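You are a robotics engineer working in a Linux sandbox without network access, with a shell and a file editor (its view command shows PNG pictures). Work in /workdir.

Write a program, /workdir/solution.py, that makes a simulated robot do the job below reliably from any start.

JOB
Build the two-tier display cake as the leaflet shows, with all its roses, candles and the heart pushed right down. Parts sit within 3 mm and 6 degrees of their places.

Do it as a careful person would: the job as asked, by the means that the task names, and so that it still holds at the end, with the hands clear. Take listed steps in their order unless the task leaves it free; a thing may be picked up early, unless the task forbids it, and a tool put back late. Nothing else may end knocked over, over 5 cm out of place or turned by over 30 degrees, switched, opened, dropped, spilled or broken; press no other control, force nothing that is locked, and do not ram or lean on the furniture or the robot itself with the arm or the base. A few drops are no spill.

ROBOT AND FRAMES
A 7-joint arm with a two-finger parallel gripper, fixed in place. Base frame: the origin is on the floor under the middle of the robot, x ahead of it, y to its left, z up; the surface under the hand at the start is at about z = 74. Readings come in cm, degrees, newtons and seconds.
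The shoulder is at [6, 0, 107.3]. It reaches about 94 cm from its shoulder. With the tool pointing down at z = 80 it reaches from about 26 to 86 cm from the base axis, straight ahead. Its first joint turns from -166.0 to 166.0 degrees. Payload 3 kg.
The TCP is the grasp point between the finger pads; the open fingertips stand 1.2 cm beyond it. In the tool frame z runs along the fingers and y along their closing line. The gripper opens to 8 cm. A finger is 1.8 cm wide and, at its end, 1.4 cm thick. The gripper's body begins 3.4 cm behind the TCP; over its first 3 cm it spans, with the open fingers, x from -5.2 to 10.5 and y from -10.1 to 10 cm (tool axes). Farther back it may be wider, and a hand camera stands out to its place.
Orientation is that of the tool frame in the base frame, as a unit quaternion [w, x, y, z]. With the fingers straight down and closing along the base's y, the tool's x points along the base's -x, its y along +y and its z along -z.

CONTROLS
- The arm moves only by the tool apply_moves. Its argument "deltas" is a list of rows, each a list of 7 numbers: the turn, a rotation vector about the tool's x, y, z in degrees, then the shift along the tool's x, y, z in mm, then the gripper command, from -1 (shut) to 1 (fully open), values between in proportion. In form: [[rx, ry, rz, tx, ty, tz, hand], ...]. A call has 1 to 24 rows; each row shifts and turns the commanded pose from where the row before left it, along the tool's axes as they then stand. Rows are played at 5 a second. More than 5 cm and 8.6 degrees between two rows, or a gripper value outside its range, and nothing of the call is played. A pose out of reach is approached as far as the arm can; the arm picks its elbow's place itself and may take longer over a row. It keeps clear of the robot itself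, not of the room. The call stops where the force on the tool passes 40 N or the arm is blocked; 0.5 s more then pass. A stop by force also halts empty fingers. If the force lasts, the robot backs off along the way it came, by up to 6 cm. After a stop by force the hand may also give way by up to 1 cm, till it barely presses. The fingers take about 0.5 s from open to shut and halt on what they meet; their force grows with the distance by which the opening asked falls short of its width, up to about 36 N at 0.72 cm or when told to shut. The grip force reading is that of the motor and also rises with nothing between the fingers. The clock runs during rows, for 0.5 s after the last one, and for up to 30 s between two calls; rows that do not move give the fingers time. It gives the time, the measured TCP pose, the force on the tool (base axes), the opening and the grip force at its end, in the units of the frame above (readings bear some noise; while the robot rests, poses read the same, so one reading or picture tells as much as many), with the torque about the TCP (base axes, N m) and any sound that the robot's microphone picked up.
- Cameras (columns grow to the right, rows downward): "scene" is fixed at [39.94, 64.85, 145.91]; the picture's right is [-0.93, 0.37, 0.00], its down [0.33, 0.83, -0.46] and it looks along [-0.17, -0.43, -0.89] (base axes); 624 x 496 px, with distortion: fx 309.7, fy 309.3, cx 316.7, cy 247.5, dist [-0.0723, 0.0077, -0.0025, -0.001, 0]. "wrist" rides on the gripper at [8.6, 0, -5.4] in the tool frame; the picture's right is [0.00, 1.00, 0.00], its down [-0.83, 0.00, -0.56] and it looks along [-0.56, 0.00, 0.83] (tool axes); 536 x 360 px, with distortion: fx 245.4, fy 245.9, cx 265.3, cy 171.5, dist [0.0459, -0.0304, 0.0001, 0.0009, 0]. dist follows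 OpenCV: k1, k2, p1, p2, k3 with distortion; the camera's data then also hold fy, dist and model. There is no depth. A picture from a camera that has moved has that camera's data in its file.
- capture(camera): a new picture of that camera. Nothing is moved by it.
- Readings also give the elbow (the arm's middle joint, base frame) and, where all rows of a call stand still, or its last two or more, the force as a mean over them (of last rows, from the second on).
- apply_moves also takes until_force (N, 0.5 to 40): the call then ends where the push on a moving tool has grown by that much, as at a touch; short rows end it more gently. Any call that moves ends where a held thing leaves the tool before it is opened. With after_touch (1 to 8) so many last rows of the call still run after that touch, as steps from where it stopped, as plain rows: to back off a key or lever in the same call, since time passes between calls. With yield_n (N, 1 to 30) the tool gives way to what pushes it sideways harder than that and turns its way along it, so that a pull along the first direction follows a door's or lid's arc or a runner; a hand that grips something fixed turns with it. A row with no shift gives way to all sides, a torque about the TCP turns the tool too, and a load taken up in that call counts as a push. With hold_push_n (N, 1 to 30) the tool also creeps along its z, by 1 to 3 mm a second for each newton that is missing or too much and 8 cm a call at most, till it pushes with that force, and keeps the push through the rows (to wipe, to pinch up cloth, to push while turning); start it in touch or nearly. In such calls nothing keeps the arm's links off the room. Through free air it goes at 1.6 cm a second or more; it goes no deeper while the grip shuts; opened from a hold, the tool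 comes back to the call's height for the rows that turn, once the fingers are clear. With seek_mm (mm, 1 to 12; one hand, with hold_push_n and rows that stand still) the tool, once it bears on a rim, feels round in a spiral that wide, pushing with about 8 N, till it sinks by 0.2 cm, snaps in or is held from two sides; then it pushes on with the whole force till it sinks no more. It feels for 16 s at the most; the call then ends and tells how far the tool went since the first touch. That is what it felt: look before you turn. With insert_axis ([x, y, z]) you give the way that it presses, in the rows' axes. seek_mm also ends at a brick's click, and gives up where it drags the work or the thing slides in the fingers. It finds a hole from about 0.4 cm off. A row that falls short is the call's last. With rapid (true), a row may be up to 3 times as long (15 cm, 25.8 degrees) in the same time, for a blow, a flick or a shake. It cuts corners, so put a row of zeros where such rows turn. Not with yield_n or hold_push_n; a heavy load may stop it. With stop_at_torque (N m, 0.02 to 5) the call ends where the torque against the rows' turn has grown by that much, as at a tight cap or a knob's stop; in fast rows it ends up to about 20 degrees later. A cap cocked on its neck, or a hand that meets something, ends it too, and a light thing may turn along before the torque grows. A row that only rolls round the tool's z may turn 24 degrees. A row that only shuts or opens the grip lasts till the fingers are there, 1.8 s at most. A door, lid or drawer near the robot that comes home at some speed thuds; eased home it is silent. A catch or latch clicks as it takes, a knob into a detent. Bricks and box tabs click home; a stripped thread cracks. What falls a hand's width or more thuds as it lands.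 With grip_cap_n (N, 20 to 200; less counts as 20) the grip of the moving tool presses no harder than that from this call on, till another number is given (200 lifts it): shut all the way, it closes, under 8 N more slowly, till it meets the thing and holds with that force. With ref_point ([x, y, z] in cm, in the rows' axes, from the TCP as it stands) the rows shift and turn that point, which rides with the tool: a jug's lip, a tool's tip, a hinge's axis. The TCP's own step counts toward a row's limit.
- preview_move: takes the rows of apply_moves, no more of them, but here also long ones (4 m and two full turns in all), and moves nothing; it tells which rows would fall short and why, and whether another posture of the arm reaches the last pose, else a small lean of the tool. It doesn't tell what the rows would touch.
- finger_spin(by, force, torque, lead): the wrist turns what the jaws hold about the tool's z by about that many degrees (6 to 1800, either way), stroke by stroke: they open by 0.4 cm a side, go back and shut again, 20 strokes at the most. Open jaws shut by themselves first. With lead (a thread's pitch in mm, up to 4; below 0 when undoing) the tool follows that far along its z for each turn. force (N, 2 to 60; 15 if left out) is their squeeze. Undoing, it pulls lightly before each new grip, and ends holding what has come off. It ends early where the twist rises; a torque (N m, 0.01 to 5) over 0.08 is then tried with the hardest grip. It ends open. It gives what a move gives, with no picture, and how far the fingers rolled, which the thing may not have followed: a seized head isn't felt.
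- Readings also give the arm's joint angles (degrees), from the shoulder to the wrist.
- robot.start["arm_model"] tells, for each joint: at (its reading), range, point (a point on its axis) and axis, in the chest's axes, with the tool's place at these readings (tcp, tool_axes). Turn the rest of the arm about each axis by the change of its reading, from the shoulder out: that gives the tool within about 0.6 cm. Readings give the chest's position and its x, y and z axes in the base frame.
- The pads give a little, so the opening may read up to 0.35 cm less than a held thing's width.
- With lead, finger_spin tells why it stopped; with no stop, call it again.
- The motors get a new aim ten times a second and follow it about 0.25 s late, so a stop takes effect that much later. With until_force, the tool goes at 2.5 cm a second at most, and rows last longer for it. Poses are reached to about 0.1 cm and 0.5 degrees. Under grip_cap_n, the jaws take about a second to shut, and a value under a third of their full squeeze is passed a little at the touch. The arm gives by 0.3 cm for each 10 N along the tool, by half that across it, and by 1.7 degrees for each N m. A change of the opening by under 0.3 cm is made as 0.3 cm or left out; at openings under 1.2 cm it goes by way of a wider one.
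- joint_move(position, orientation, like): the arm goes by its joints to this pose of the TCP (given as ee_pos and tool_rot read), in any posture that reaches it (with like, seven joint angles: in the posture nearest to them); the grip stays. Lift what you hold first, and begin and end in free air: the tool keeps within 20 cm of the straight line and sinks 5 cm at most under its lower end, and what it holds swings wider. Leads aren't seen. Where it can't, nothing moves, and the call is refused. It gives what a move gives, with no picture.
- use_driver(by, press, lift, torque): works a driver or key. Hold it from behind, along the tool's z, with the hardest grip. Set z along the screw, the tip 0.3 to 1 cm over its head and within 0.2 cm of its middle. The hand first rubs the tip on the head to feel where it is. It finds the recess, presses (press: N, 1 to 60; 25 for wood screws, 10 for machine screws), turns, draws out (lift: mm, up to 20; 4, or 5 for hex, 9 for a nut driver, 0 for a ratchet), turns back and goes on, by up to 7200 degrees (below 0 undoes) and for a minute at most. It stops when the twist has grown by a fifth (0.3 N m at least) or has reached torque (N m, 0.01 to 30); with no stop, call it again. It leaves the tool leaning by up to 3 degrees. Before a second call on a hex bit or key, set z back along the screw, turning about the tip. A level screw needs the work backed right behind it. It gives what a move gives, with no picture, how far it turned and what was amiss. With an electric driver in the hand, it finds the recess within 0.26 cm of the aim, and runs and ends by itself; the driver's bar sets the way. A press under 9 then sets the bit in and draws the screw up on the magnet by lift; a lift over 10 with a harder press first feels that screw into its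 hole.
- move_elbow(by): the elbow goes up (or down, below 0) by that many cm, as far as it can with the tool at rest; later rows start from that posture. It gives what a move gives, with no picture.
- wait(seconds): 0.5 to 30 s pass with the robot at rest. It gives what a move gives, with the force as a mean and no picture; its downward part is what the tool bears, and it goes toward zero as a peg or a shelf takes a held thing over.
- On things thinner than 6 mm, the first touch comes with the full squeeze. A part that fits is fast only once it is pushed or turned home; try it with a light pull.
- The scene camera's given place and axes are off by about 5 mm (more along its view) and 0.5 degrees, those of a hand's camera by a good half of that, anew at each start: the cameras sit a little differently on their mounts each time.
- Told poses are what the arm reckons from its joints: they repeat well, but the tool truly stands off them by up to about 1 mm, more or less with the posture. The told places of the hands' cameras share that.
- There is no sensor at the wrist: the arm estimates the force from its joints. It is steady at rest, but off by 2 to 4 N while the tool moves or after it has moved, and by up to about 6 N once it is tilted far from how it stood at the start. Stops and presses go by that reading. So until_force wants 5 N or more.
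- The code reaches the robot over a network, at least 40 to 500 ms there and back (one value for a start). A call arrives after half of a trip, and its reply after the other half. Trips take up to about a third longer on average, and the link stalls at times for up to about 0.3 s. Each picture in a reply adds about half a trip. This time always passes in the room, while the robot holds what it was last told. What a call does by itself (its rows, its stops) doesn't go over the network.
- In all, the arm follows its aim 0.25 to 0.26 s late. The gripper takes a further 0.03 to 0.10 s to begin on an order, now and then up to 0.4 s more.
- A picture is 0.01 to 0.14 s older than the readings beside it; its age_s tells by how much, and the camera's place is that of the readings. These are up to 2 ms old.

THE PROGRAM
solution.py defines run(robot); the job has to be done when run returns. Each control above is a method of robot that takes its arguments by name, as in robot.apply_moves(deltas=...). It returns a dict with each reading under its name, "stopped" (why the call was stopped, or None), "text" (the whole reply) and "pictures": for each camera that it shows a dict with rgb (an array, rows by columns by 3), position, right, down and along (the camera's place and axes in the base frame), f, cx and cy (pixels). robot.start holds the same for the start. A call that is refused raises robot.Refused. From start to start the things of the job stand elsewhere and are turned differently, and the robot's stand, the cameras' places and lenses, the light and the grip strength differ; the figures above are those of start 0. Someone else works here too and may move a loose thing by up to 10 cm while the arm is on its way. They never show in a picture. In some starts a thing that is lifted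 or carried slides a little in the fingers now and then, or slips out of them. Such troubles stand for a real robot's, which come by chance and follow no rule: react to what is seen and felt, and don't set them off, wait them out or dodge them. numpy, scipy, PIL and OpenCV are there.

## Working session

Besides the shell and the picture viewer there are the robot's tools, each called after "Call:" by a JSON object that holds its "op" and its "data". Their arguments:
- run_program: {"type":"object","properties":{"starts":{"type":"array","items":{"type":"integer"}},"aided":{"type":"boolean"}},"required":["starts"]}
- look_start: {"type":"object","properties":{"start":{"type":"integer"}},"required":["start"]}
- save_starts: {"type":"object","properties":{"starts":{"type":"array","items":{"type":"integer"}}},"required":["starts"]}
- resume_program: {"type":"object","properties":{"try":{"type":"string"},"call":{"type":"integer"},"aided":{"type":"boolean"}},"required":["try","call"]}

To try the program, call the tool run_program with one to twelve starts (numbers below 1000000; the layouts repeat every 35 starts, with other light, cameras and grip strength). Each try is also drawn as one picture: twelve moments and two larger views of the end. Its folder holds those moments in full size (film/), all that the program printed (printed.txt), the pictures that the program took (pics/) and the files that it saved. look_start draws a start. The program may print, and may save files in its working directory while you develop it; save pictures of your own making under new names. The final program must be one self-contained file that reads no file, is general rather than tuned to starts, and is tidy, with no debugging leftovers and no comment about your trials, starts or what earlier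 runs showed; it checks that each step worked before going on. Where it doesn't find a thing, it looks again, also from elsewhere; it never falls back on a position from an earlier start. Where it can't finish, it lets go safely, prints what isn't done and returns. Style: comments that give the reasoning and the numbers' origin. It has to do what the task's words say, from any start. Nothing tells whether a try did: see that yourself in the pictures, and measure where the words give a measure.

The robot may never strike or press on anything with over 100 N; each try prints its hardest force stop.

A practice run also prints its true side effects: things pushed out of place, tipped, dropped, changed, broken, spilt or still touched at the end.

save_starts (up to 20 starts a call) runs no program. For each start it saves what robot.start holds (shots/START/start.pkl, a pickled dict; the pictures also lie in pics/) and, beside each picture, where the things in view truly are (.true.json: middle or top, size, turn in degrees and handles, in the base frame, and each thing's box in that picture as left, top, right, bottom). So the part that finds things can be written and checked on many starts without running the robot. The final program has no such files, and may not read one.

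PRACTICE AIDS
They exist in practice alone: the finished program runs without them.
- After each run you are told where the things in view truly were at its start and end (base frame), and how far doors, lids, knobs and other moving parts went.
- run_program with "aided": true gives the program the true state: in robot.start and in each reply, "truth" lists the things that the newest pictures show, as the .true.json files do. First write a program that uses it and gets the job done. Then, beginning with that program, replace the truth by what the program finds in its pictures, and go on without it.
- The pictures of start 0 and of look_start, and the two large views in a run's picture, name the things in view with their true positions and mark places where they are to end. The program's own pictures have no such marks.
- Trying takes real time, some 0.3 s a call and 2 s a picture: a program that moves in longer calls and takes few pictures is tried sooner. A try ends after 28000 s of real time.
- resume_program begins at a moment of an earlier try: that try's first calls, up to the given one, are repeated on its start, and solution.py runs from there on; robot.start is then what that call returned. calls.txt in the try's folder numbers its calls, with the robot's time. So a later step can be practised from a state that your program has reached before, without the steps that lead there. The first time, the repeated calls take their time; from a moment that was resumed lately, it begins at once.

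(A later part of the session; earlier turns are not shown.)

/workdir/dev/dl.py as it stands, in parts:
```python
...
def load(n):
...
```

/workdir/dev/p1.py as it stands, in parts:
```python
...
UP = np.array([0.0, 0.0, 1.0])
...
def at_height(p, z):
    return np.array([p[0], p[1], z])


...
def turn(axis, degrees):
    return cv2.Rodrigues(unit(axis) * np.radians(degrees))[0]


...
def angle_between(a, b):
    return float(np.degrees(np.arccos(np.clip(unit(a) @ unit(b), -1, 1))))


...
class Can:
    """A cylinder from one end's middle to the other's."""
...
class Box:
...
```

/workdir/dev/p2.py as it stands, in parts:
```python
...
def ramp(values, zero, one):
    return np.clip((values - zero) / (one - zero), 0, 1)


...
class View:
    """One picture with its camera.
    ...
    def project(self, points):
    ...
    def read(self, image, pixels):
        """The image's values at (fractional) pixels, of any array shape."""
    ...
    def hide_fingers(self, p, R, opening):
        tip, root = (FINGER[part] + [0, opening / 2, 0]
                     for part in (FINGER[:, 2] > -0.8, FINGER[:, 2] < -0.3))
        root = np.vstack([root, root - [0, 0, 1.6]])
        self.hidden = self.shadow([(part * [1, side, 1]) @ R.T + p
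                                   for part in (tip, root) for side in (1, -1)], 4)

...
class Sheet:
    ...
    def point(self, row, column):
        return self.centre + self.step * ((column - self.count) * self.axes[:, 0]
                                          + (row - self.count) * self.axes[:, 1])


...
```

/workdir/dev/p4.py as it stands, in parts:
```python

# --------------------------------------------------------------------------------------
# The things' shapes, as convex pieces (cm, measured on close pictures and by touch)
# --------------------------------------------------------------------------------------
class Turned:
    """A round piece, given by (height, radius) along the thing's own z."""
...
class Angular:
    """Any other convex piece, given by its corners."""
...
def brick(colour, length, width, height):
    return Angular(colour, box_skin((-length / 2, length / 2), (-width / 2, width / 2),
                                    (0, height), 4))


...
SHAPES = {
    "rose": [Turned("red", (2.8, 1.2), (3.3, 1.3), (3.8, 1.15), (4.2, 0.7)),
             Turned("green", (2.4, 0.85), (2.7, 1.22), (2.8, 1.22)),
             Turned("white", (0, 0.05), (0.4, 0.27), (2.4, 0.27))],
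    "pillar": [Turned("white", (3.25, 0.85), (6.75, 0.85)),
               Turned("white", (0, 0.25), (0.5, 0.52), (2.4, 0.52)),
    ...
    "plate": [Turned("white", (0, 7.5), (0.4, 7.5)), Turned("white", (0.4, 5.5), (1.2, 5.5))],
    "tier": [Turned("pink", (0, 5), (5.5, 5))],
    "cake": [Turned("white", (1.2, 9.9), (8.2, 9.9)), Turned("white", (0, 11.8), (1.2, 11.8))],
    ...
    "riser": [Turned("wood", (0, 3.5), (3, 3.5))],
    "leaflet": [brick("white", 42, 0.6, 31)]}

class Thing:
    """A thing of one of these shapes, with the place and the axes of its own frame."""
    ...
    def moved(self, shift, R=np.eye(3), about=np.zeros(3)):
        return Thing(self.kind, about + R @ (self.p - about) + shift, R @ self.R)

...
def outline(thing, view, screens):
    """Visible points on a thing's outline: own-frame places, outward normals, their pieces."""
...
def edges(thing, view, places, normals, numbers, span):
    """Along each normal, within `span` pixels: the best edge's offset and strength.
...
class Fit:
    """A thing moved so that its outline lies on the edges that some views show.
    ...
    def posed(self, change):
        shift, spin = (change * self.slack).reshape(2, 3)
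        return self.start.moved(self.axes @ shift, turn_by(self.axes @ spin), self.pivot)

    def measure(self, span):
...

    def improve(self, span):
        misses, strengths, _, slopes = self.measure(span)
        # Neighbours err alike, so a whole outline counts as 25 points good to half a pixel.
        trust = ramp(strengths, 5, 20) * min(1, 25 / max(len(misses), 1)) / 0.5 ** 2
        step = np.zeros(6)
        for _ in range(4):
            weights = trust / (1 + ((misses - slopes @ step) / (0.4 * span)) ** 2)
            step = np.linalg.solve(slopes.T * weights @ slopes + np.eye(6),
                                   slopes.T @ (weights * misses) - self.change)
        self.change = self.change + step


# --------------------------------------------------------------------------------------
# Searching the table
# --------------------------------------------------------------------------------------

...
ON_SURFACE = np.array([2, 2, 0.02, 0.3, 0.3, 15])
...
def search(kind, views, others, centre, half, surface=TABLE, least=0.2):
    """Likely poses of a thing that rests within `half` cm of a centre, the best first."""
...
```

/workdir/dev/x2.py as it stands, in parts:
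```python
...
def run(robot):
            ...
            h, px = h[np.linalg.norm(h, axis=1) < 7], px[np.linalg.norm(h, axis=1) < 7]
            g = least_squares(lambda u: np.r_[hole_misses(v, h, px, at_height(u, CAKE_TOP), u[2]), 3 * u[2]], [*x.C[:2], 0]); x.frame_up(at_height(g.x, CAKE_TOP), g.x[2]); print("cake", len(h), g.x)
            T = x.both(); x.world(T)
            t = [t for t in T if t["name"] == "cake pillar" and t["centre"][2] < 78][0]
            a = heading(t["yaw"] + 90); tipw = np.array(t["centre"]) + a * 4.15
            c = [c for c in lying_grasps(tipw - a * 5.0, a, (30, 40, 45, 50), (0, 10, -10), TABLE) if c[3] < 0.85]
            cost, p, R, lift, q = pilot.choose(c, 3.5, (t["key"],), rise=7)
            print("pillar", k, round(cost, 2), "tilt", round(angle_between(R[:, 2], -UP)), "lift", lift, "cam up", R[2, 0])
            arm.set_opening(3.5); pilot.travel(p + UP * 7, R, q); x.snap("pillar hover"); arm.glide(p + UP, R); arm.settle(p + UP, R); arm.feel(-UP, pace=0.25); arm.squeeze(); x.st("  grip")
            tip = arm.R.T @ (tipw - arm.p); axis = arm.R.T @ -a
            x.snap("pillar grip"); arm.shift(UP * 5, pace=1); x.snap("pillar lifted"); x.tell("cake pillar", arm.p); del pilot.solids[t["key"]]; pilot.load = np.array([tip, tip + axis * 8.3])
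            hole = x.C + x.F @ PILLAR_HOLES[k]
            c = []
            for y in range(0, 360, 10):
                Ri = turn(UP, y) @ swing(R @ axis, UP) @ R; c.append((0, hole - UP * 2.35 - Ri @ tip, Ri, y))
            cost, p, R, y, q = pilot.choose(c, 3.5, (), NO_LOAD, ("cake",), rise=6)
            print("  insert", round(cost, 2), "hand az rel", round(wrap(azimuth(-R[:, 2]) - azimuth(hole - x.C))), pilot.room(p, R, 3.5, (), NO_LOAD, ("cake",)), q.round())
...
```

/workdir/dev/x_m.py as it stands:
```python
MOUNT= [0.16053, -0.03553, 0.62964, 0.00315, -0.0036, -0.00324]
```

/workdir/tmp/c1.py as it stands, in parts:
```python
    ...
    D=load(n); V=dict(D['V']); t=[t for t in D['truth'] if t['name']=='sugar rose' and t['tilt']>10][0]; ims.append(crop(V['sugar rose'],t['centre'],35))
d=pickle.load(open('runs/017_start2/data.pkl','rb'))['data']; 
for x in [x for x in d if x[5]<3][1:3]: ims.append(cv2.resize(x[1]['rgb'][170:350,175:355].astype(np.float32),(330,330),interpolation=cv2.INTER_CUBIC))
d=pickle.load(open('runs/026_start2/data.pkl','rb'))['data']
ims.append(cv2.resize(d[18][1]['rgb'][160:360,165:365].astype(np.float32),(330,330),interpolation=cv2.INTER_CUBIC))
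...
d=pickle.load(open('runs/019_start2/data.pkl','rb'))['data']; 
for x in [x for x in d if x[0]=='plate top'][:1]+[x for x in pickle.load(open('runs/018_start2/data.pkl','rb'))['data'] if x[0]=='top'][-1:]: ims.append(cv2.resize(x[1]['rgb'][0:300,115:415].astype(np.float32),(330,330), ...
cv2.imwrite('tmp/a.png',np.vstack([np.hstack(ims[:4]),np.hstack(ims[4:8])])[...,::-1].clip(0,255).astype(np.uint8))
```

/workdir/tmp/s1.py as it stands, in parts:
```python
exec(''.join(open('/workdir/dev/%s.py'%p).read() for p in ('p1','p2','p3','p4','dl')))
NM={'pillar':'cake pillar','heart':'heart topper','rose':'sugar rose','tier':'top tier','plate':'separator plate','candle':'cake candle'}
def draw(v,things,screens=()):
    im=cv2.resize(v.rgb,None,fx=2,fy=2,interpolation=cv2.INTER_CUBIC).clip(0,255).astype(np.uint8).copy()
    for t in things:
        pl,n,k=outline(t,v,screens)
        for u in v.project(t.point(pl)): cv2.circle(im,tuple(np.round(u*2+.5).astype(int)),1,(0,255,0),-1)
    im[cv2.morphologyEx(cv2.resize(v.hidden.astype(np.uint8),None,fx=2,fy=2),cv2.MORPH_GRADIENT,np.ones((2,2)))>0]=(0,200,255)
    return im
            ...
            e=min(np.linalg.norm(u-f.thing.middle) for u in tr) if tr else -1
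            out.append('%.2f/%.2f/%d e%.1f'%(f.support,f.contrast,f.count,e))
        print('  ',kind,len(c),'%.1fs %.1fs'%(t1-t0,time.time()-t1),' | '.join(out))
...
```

View /workdir/tmp/a.png

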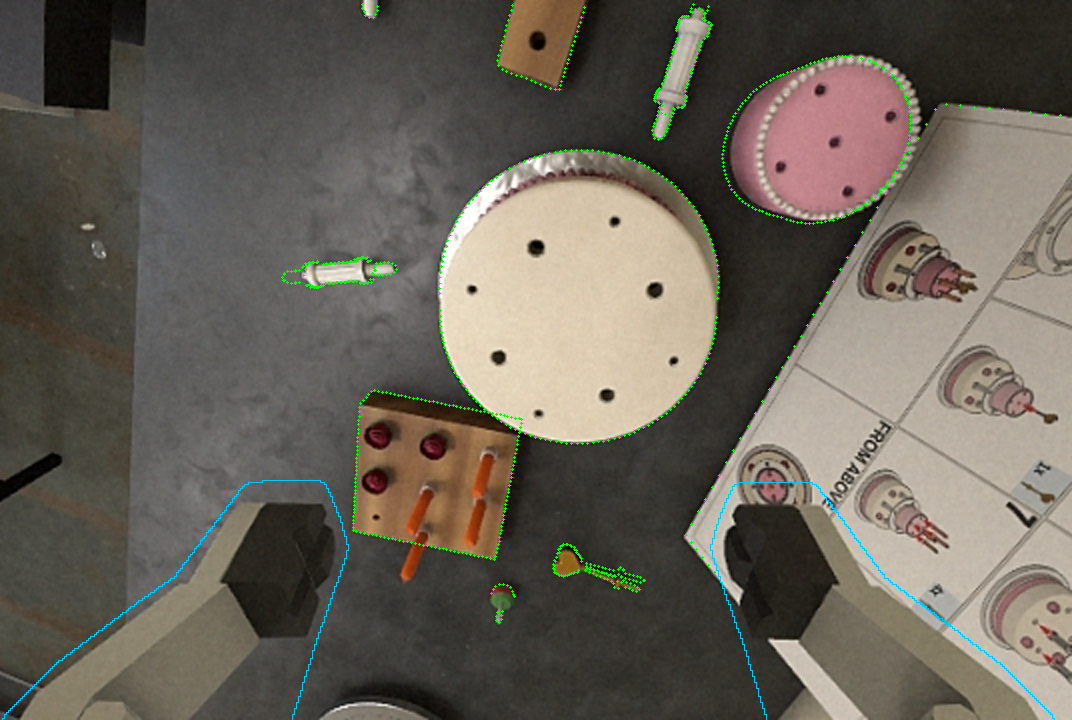

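```bash
cd /workdir; python3 - <<'E'
s=open('dev/p4.py').read()
s=s.replace('''    "tier": [Turned("pink", (0, 5), (5.5, 5))],''','''    "tier": [Turned("pink", (5.4, 4.3), (5.9, 4.3)), Turned("pink", (0, 5), (5.3, 5)),
             Turned("white", (5.35, 4.9), (5.6, 5.0), (5.85, 4.85))],''')
s=s.replace('brick("white", 42, 0.6, 31)','brick("white", 42, 0.4, 29.7)')
open('dev/p4.py','w').write(s)
s=open('dev/p2.py').read()
s=s.replace("for side in (1, -1)], 4)","for side in (1, -1)], 2)")
open('dev/p2.py','w').write(s)
E
cat > tmp/s2.py <<'E'
__name__='x'
exec(open('/workdir/tmp/s1.py').read())
exec(open('/workdir/dev/x_m.py').read())
def views(run):
    out=[]
    for nm,pic,p,R,q,w,T,_ in pickle.load(open('/workdir/runs/%s/data.pkl'%run,'rb'))['data']:
        v=View(pic,np.array(MOUNT)); v.hide_fingers(p,R,w); v.p,v.R,v.T,v.w,v.nm=p,R,T,w,nm; out.append(v)
    return out
def resid(f):
    t=f.thing; o=[]
    for v in f.views:
        pl,n,k=outline(t,v,f.screens); m,s,c=edges(t,v,pl,n,k,2); d=(t.point(pl)-v.place)@v.axes[:,2]/245
        o+=['%d:%+.2f'%(j,np.median((m*d)[(k==j)&(s>10)])) for j in np.unique(k) if ((k==j)&(s>10)).sum()>3]
    return ' '.join(o)
def rep(tag,f,v,name):
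    t=f.thing; tr=[u for u in v.T if u['name']==name]; u=min(tr,key=lambda u:np.linalg.norm(u['centre']-t.middle)) if tr else None
    print('%-12s'%tag,'%.2f/%.2f/%d'%(f.support,f.contrast,f.count),'chg',f.change*np.r_[f.slack[:3],np.degrees(f.slack[3:])],'tilt %.0f'%angle_between(t.axis,UP),u and ('true %d'%u['tilt'],t.middle-u['centre']),resid(f))
def inhand(t,v0,v,slack):
    t=t.moved(v.p-v0.p,v.R@v0.R.T,v0.p); return Fit(t,[v],np.array(slack),axes=v.R,pivot=v.p+v.R[:,2]*.4,spans=(10,6,4,3,2,2))
V=views('026_start2'); ims=[]
t=search('heart',[V[7]],[],np.array([46,-22,74.]),8)[0]; f=Fit(t,[V[7]],ON_SURFACE); rep('heart',f,V[7],'heart topper')
f=Fit(f.thing,[V[7],V[9]],np.array([1,1,.5,5,5,10])); rep('heart 2v',f,V[7],'heart topper'); ims.append(draw(V[7],[f.thing])); h=f.thing
for i in (10,11,12,13):
    f=inhand(h,V[10],V[i],[.25,.1,.25,2,10,2]); rep(V[i].nm,f,V[i],'heart topper')
    if i==12: ims.append(draw(V[i],[f.thing]))
c=Thing('candle',[69.4,-31.9,74.6]); f=Fit(c,[V[15],V[16]],np.array([1,1,.3,2,2,1])); rep('candle',f,V[16],'cake candle'); c=f.thing
for i in (17,18,19,20):
    f=inhand(c,V[17],V[i],[.15,.1,.3,2,5,2]); rep(V[i].nm,f,V[i],'cake candle')
    if i==19: ims.append(draw(V[i],[f.thing]))
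c=Thing('tier',[75.3,8.8,74]); f=Fit(c,[V[0]],ON_SURFACE); rep('tier',f,V[0],'top tier'); c=f.thing
for i in (1,2,3,4):
    f=inhand(c,V[1],V[i],[.1,.1,.1,3,3,3]); rep(V[i].nm,f,V[i],'top tier')
    if i==3: ims.append(draw(V[i],[f.thing]))
V=views('017_start2')
for j in (5,12):
    u=min([u for u in V[j].T if u['name']=='sugar rose'],key=lambda u:np.linalg.norm(u['centre']-V[j].p)); f=Fit(Thing('rose',at_height(u['centre'],74.6)),[V[j]],ON_SURFACE); rep('rose',f,V[j],'sugar rose'); c=f.thing
    for i in (2,4):
        f=inhand(c,V[j+1],V[j+i],[.15,.1,.3,2,8,2]); rep(V[j+i].nm,f,V[j+i],'sugar rose')
ims.append(draw(V[j+i],[f.thing]))
V=views('018_start2')
for j in [i for i,v in enumerate(V) if v.nm=='pillar hover'][:3]:
    f=Fit(search('pillar',[V[j]],[],V[j].p,5)[0],[V[j]],ON_SURFACE); rep('pillar',f,V[j],'cake pillar'); c=f.thing
    for i in (2,4):
        f=inhand(c,V[j+1],V[j+i],[.25,.1,.25,2,10,2]); rep(V[j+i].nm,f,V[j+i],'cake pillar')
ims.append(draw(V[j+i],[f.thing]))
ims=[im[40:720,300:760] for im in ims]
cv2.imwrite('/workdir/tmp/a.png',np.vstack([np.hstack(ims[:3]),np.hstack(ims[3:])])[...,::-1])
E
rm tmp/a.png; python3 tmp/s2.py
```

```text
heart        0.92/0.88/238 chg [ 0.22 -0.12 -0.01 -0.02 -0.08  2.82] tilt 93 ('true 93', array([-0.03,  0.08, -0.03])) 0:-0.00 1:-0.01 2:-0.02 3:-0.02 4:-0.04
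heart 2v     0.86/0.78/442 chg [-0.02 -0.02 -0.25  0.85  2.44 -0.08] tilt 91 ('true 93', array([-0.06,  0.06, -0.28])) 0:-0.00 1:-0.00 2:-0.01 3:+0.00 4:-0.03 0:+0.00 1:-0.04 2:+0.01 3:-0.05 4:-0.03
h grip       0.81/0.68/109 chg [-0.37 -0.01  0.34 -0.39 -0.3   0.24] tilt 90 ('true 93', array([-0.1 ,  0.09, -0.78])) 2:-0.01 3:-0.01 4:-0.04
h up         0.75/0.66/112 chg [-0.25  0.01  0.28 -0.71 -0.36  0.27] tilt 90 ('true 93', array([-0.09,  0.1 , -0.68])) 2:-0.02 3:+0.00 4:-0.03
h over       0.92/0.72/114 chg [ 0.2   0.05 -0.56 -0.03 12.24 -0.4 ] tilt 10 ('true 14', array([-0.24,  0.02,  0.09])) 2:+0.05 3:+0.00 4:-0.00
h in         0.92/0.63/112 chg [ 0.12  0.07 -0.64  0.22 15.33 -0.56] tilt 12 ('true 16', array([-0.18, -0.02,  0.01])) 2:+0.05 3:-0.00 4:+0.00
candle       0.89/0.68/192 chg [-0.1   0.06  0.16 -0.06 -0.24  0.03] tilt 0 ('true 0', array([-0.1 ,  0.06,  0.21])) 0:+0.02 1:-0.01 0:+0.02 1:+0.01
c grip       0.78/0.40/96 chg [ 0.17  0.07 -0.02  0.06 -2.47 -0.22] tilt 3 ('true 0', array([-0.08,  0.06,  0.14])) 0:+0.01 1:+0.01
c up         0.90/0.50/94 chg [ 0.12  0.02 -0.03  0.07 -2.36 -0.1 ] tilt 3 ('true 0', array([-0.1 ,  0.03,  0.22])) 0:+0.01 1:+0.00 2:-0.03
c over       0.94/0.63/95 chg [ 0.25  0.06 -0.09  0.29 -3.4  -0.02] tilt 4 ('true 1', array([-0.14,  0.07,  0.3 ])) 0:+0.02 1:+0.00 2:-0.01
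c in         0.93/0.63/98 chg [ 0.23  0.06 -0.06  0.14 -2.11  0.11] tilt 3 ('true 1', array([-0.16, -0.02,  0.24])) 0:+0.02 1:+0.00 2:-0.00
tier         0.64/0.57/89 chg [-0.04  0.   -0.07  0.24  0.02  2.57] tilt 0 ('true 0', array([-0.04,  0.  ,  0.18])) 1:-0.01 2:-0.06
pinched      0.89/0.66/80 chg [-0.08  0.02  0.05  1.62  0.09 -1.03] tilt 1 ('true 0', array([0.04, 0.04, 0.11])) 1:-0.00 2:-0.01
up           0.81/0.40/75 chg [-0.19  0.07  0.12  3.39 -0.    0.97] tilt 3 ('true 3', array([0.05, 0.06, 0.13])) 1:-0.01 2:-0.00
over         0.88/0.60/76 chg [-0.16  0.05  0.11  3.09  0.02  1.37] tilt 3 ('true 3', array([0.05, 0.09, 0.08])) 1:-0.00 2:-0.00
down         0.84/0.51/74 chg [-0.18  0.08  0.13  2.97 -2.64  1.91] tilt 4 ('true 5', array([0.03, 0.05, 0.12])) 1:-0.01 2:-0.00
rose         0.89/0.43/61 chg [-0.01 -0.07  0.01 -0.03 -0.05 10.35] tilt 0 ('true 0', array([-0.01, -0.07,  0.01])) 0:+0.02 1:+0.02 2:+0.04
rose lifted  0.92/0.40/89 chg [-0.14 -0.07  0.16 -2.42  0.68  0.03] tilt 3 ('true 3', array([-0.11,  0.08, -0.19])) 0:-0.00 1:-0.00 2:-0.00
rose near    0.84/0.12/90 chg [-0.21 -0.09  0.15 -2.12 -0.26 -0.1 ] tilt 2 ('true 2', array([-0.18,  0.09, -0.13])) 0:-0.01 1:+0.00 2:-0.03
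rose         0.85/0.47/61 chg [ 0.03 -0.11  0.01 -0.01 -0.02  6.37] tilt 0 ('true 0', array([ 0.03, -0.11,  0.01])) 0:+0.02 1:+0.03
rose lifted  0.83/0.55/87 chg [-0.16 -0.11  0.14  0.    0.55 -0.42] tilt 0 ('true 0', array([-0.12,  0.08, -0.1 ])) 0:-0.00 1:-0.00 2:-0.01
rose near    0.84/0.59/89 chg [-0.03 -0.11  0.06  0.2   3.51  0.38] tilt 3 ('true 0', array([ 0.03, -0.13, -0.09])) 0:-0.00 1:+0.00 2:+0.00
pillar       0.95/0.69/158 chg [ 0.01  0.02 -0.    0.    0.    1.9 ] tilt 90 ('true 90', array([ 0., -0., -0.])) 0:+0.01 1:-0.00 2:-0.05 3:+0.00 4:+0.03
pillar lifted 0.85/0.63/116 chg [ 0.17 -0.06 -0.11  0.34 -4.17  0.22] tilt 86 ('true 90', array([ 0.07, -0.09,  0.13])) 0:+0.00 1:-0.00 2:+0.01
pillar near  0.86/-0.26/117 chg [ 0.09 -0.07  0.11  0.09 -4.28  0.38] tilt 4 ('true 0', array([-0.04,  0.05, -0.15])) 0:+0.01 1:-0.01 2:+0.00
pillar       0.97/0.66/158 chg [ 0.13  0.02 -0.   -0.    0.01 -1.56] tilt 90 ('true 90', array([ 0.02, -0.01, -0.  ])) 0:+0.01 1:-0.01 2:-0.04 3:+0.00 4:+0.05
pillar lifted 0.92/0.70/119 chg [-0.05 -0.07 -0.03 -0.27  1.42  0.09] tilt 91 ('true 90', array([-0.04,  0.06,  0.02])) 0:+0.01 1:-0.01 2:+0.00
pillar near  0.83/-0.02/120 chg [ 0.09 -0.01  0.11 -0.2  -1.36 -0.35] tilt 1 ('true 0', array([-0.01, -0.06, -0.18])) 0:+0.04 1:-0.01 2:-0.00
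pillar       0.96/0.74/156 chg [ 0.24 -0.12 -0.    0.02  0.01  2.43] tilt 90 ('true 90', array([ 0.06, -0.04, -0.  ])) 0:+0.01 1:-0.01 2:-0.03 3:-0.01 4:+0.03
pillar lifted 0.85/0.58/117 chg [ 0.12 -0.03 -0.02  0.23 -3.05  0.15] tilt 87 ('true 90', array([ 0.01, -0.03,  0.  ])) 0:+0.00 1:-0.01 2:+0.01
pillar near  0.81/0.09/119 chg [ 0.15  0.01  0.01  0.27 -2.12  0.16] tilt 2 ('true 0', array([-0.06, -0.08, -0.14])) 0:+0.00 1:-0.01 2:+0.02
```

View /workdir/tmp/a.png

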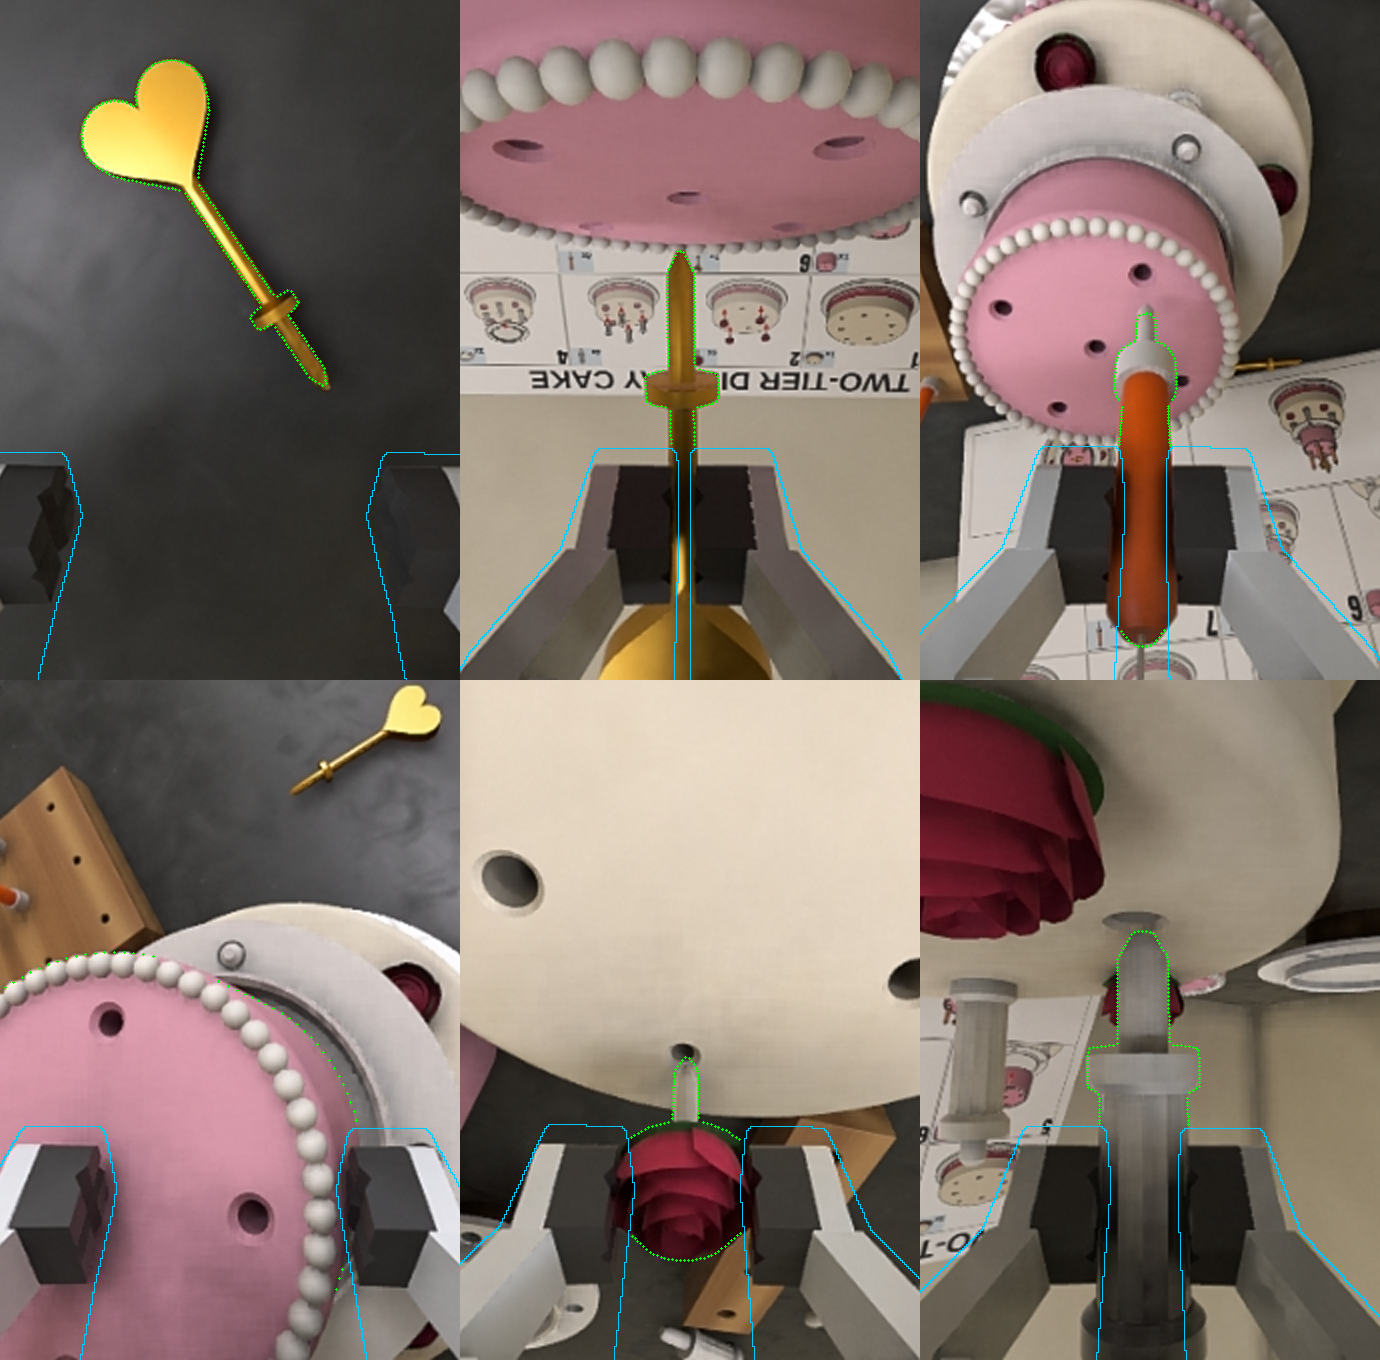

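```bash
cd /workdir; python3 - <<'E'
s=open('dev/p4.py').read()
old=s[s.index("    def improve(self, span):"):s.index("# --------------------------------------------------------------------------------------\n# Searching")]
new='''    def improve(self, span):
        misses, strengths, _, slopes = self.measure(span)
        # Shading makes a whole outline seem up to a pixel fatter or thinner: a seventh unknown.
        slopes = np.column_stack([slopes, np.full(len(misses), 0.7)])
        # Neighbours err alike, so a whole outline counts as 25 points good to half a pixel.
        trust = ramp(strengths, 5, 20) * min(1, 25 / max(len(misses), 1)) / 0.5 ** 2
        step = np.zeros(7)
        for _ in range(4):
            weights = trust / (1 + ((misses - slopes @ step) / (0.4 * span)) ** 2)
            step = np.linalg.solve(slopes.T * weights @ slopes + np.eye(7),
                                   slopes.T @ (weights * misses) - np.append(self.change, 0))
        self.change = self.change + step[:6]


'''
s=s.replace(old,new); open('dev/p4.py','w').write(s)
E
cat > tmp/s3.py <<'E'
src=open('/workdir/tmp/s2.py').read(); exec(src[:src.index("V=views('026")])
def build(kind,x):
    T=Turned
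    if kind=='candle': return [T('orange',(x[0],x[1]),(x[2],x[1]),(x[3],x[4])),T('white',(x[5],x[6]),(x[0],x[6])),T('white',(x[7],.05),(x[8],x[9]),(x[5],x[9]))]
    if kind=='rose': return [T('red',(x[0],x[1]),(3.3,x[2]),(3.8,x[3]),(x[4],x[5])),T('green',(2.4,.85),(x[6],x[7]),(x[0],x[7])),T('white',(x[8],.05),(x[9],x[10]),(2.4,x[10]))]
    if kind=='pillar': return [T('white',(3.25,x[0]),(6.75,x[0])),T('white',(x[1],x[2]),(x[3],x[4]),(x[5],x[4])),T('white',(x[5],x[6]),(x[7],x[6]),(x[8],x[0])),T('white',(x[9],x[0]),(x[10],x[6]),(x[11],x[6])),T('white',(x[11],x[12]),(x[13]-.2,x[12]),(x[13],.25))]
    if kind=='heart':
        H=lambda s:Angular('gold',np.array([(a,y,z) for a,z in [(s*x[0]+x[1]*c,x[2]+x[1]*d) for c,d,_ in map(heading,range(0,360,20))]+[(0,x[3])] for y in(-x[4],x[4])]))
        return [H(1),H(-1),T('gold',(x[5],x[6]),(6.8,x[6])),T('gold',(x[7],x[8]),(x[5],x[8])),T('gold',(x[9],.05),(x[10],x[11]),(x[7],x[11]))]
X0=dict(candle=[3.3,.52,8.3,8.7,.2,2.4,.75,0,.4,.27],rose=[2.8,1.2,1.3,1.15,4.2,.7,2.7,1.22,0,.4,.27],pillar=[.85,0,.25,.5,.52,2.4,1.1,3.1,3.25,6.75,6.95,7.55,.4,8.3],heart=[.87,.92,8.65,6.45,.4,2.75,.22,2.35,.68,0,.4,.25])
LEN=dict(candle=8.7,rose=4.2,pillar=8.3,heart=9.5)
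VS=views('017_start2')+views('018_start2')+views('026_start2')
for kind in X0:
    obs=[]
    for v in VS:
        for u in v.T:
            if u['name']!=NM[kind] or np.linalg.norm(u['centre']-v.place)>21 or 1<u['tilt']<89: continue
            R=turn(UP,u['yaw'])@turn([1,0,0],u['tilt']); t=Thing(kind,np.array(u['centre'])-R[:,2]*LEN[kind]/2,R)
            scr=[Can(np.array([63.5,-8.1,74]),np.array([63.5,-8.1,82.2]),9.9),Box(np.array([69.4,-31.9,75.5]),turn(UP,-101),(15,15,3)),Can(np.array([63.5,-8.1,87.6]),np.array([63.5,-8.1,93.15]),5) if v in VS[-25:] else Can(UP,2*UP,1)]
            f=Fit(t,[v],np.array([.06,.06,.04,.5,.5,.5]),scr)
            if f.support>.75 and f.count>50: obs.append((v,t,scr,f.count))
    obs=sorted(obs,key=lambda o:-o[3])[:40]; x=np.array(X0[kind]); x0=x.copy()
    for it in range(4):
        SHAPES[kind]=build(kind,x); A=np.diag(1/np.full(len(x),.15)**2); b=A@(x0-x)
        for v,t,scr,_ in obs:
            f=Fit(Thing(kind,t.p,t.R),[v],np.array([.06,.06,.04,.5,.5,.5]),scr); th=f.thing; pl,n,k=outline(th,v,scr); m,s,c=edges(th,v,pl,n,k,3); E=v.project(th.point(pl))+n*m[:,None]; ok=s>10; E,k=E[ok],k[ok]
            def res(x,ch):
                tt=f.posed(ch); out=np.zeros(len(E))
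                for j,pc in enumerate(build(kind,x)):
                    px=v.project(tt.point(pc.corners)); h=px[cv2.convexHull(px.astype(np.float32),returnPoints=False).ravel()]; sd=np.roll(h,-1,0)-h; nn=sd[:,::-1]*[1,-1]/(np.linalg.norm(sd,axis=1)[:,None]+1e-9); out[k==j]=(E[k==j]@nn.T-(h*nn).sum(1)).max(1)
                return out
            r=res(x,f.change); J=np.column_stack([(res(x+.01*e,f.change)-r)/.01 for e in np.eye(len(x))]+[(res(x,f.change+.05*e)-r)/.05 for e in np.eye(6)]+[np.full(len(r),.4)])
            w=1/(1+r**2)*25/len(r)/.25; H=J.T*w@J; g=-J.T@(w*r); N=len(x); H[N:,N:]+=np.eye(7); g[N:N+6]-=f.change
            K=H[:N,N:]@np.linalg.inv(H[N:,N:]); A+=H[:N,:N]-K@H[N:,:N]; b+=g[:N]-K@g[N:]
        x=x+np.linalg.solve(A,b)
    print(kind,len(obs),'\n  ',x0,'\n  ',x)
E
python3 tmp/s3.py
```

```text
candle 40 
   [3.3  0.52 8.3  8.7  0.2  2.4  0.75 0.   0.4  0.27] 
   [ 3.51  0.55  8.4   8.73  0.3   2.6   0.76 -0.03  0.37  0.24]
rose 39 
   [2.8  1.2  1.3  1.15 4.2  0.7  2.7  1.22 0.   0.4  0.27] 
   [2.8  1.16 1.3  1.19 4.09 0.88 2.75 1.26 0.   0.47 0.27]
pillar 40 
   [0.85 0.   0.25 0.5  0.52 2.4  1.1  3.1  3.25 6.75 6.95 7.55 0.4  8.3 ] 
   [0.85 0.04 0.3  0.45 0.5  2.45 1.1  2.97 3.17 6.72 6.97 7.48 0.4  8.36]
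heart 3 
   [0.87 0.92 8.65 6.45 0.4  2.75 0.22 2.35 0.68 0.   0.4  0.25] 
   [ 0.87  0.88  8.67  6.56  0.42  2.75  0.23  2.4   0.67 -0.02  0.38  0.21]
```

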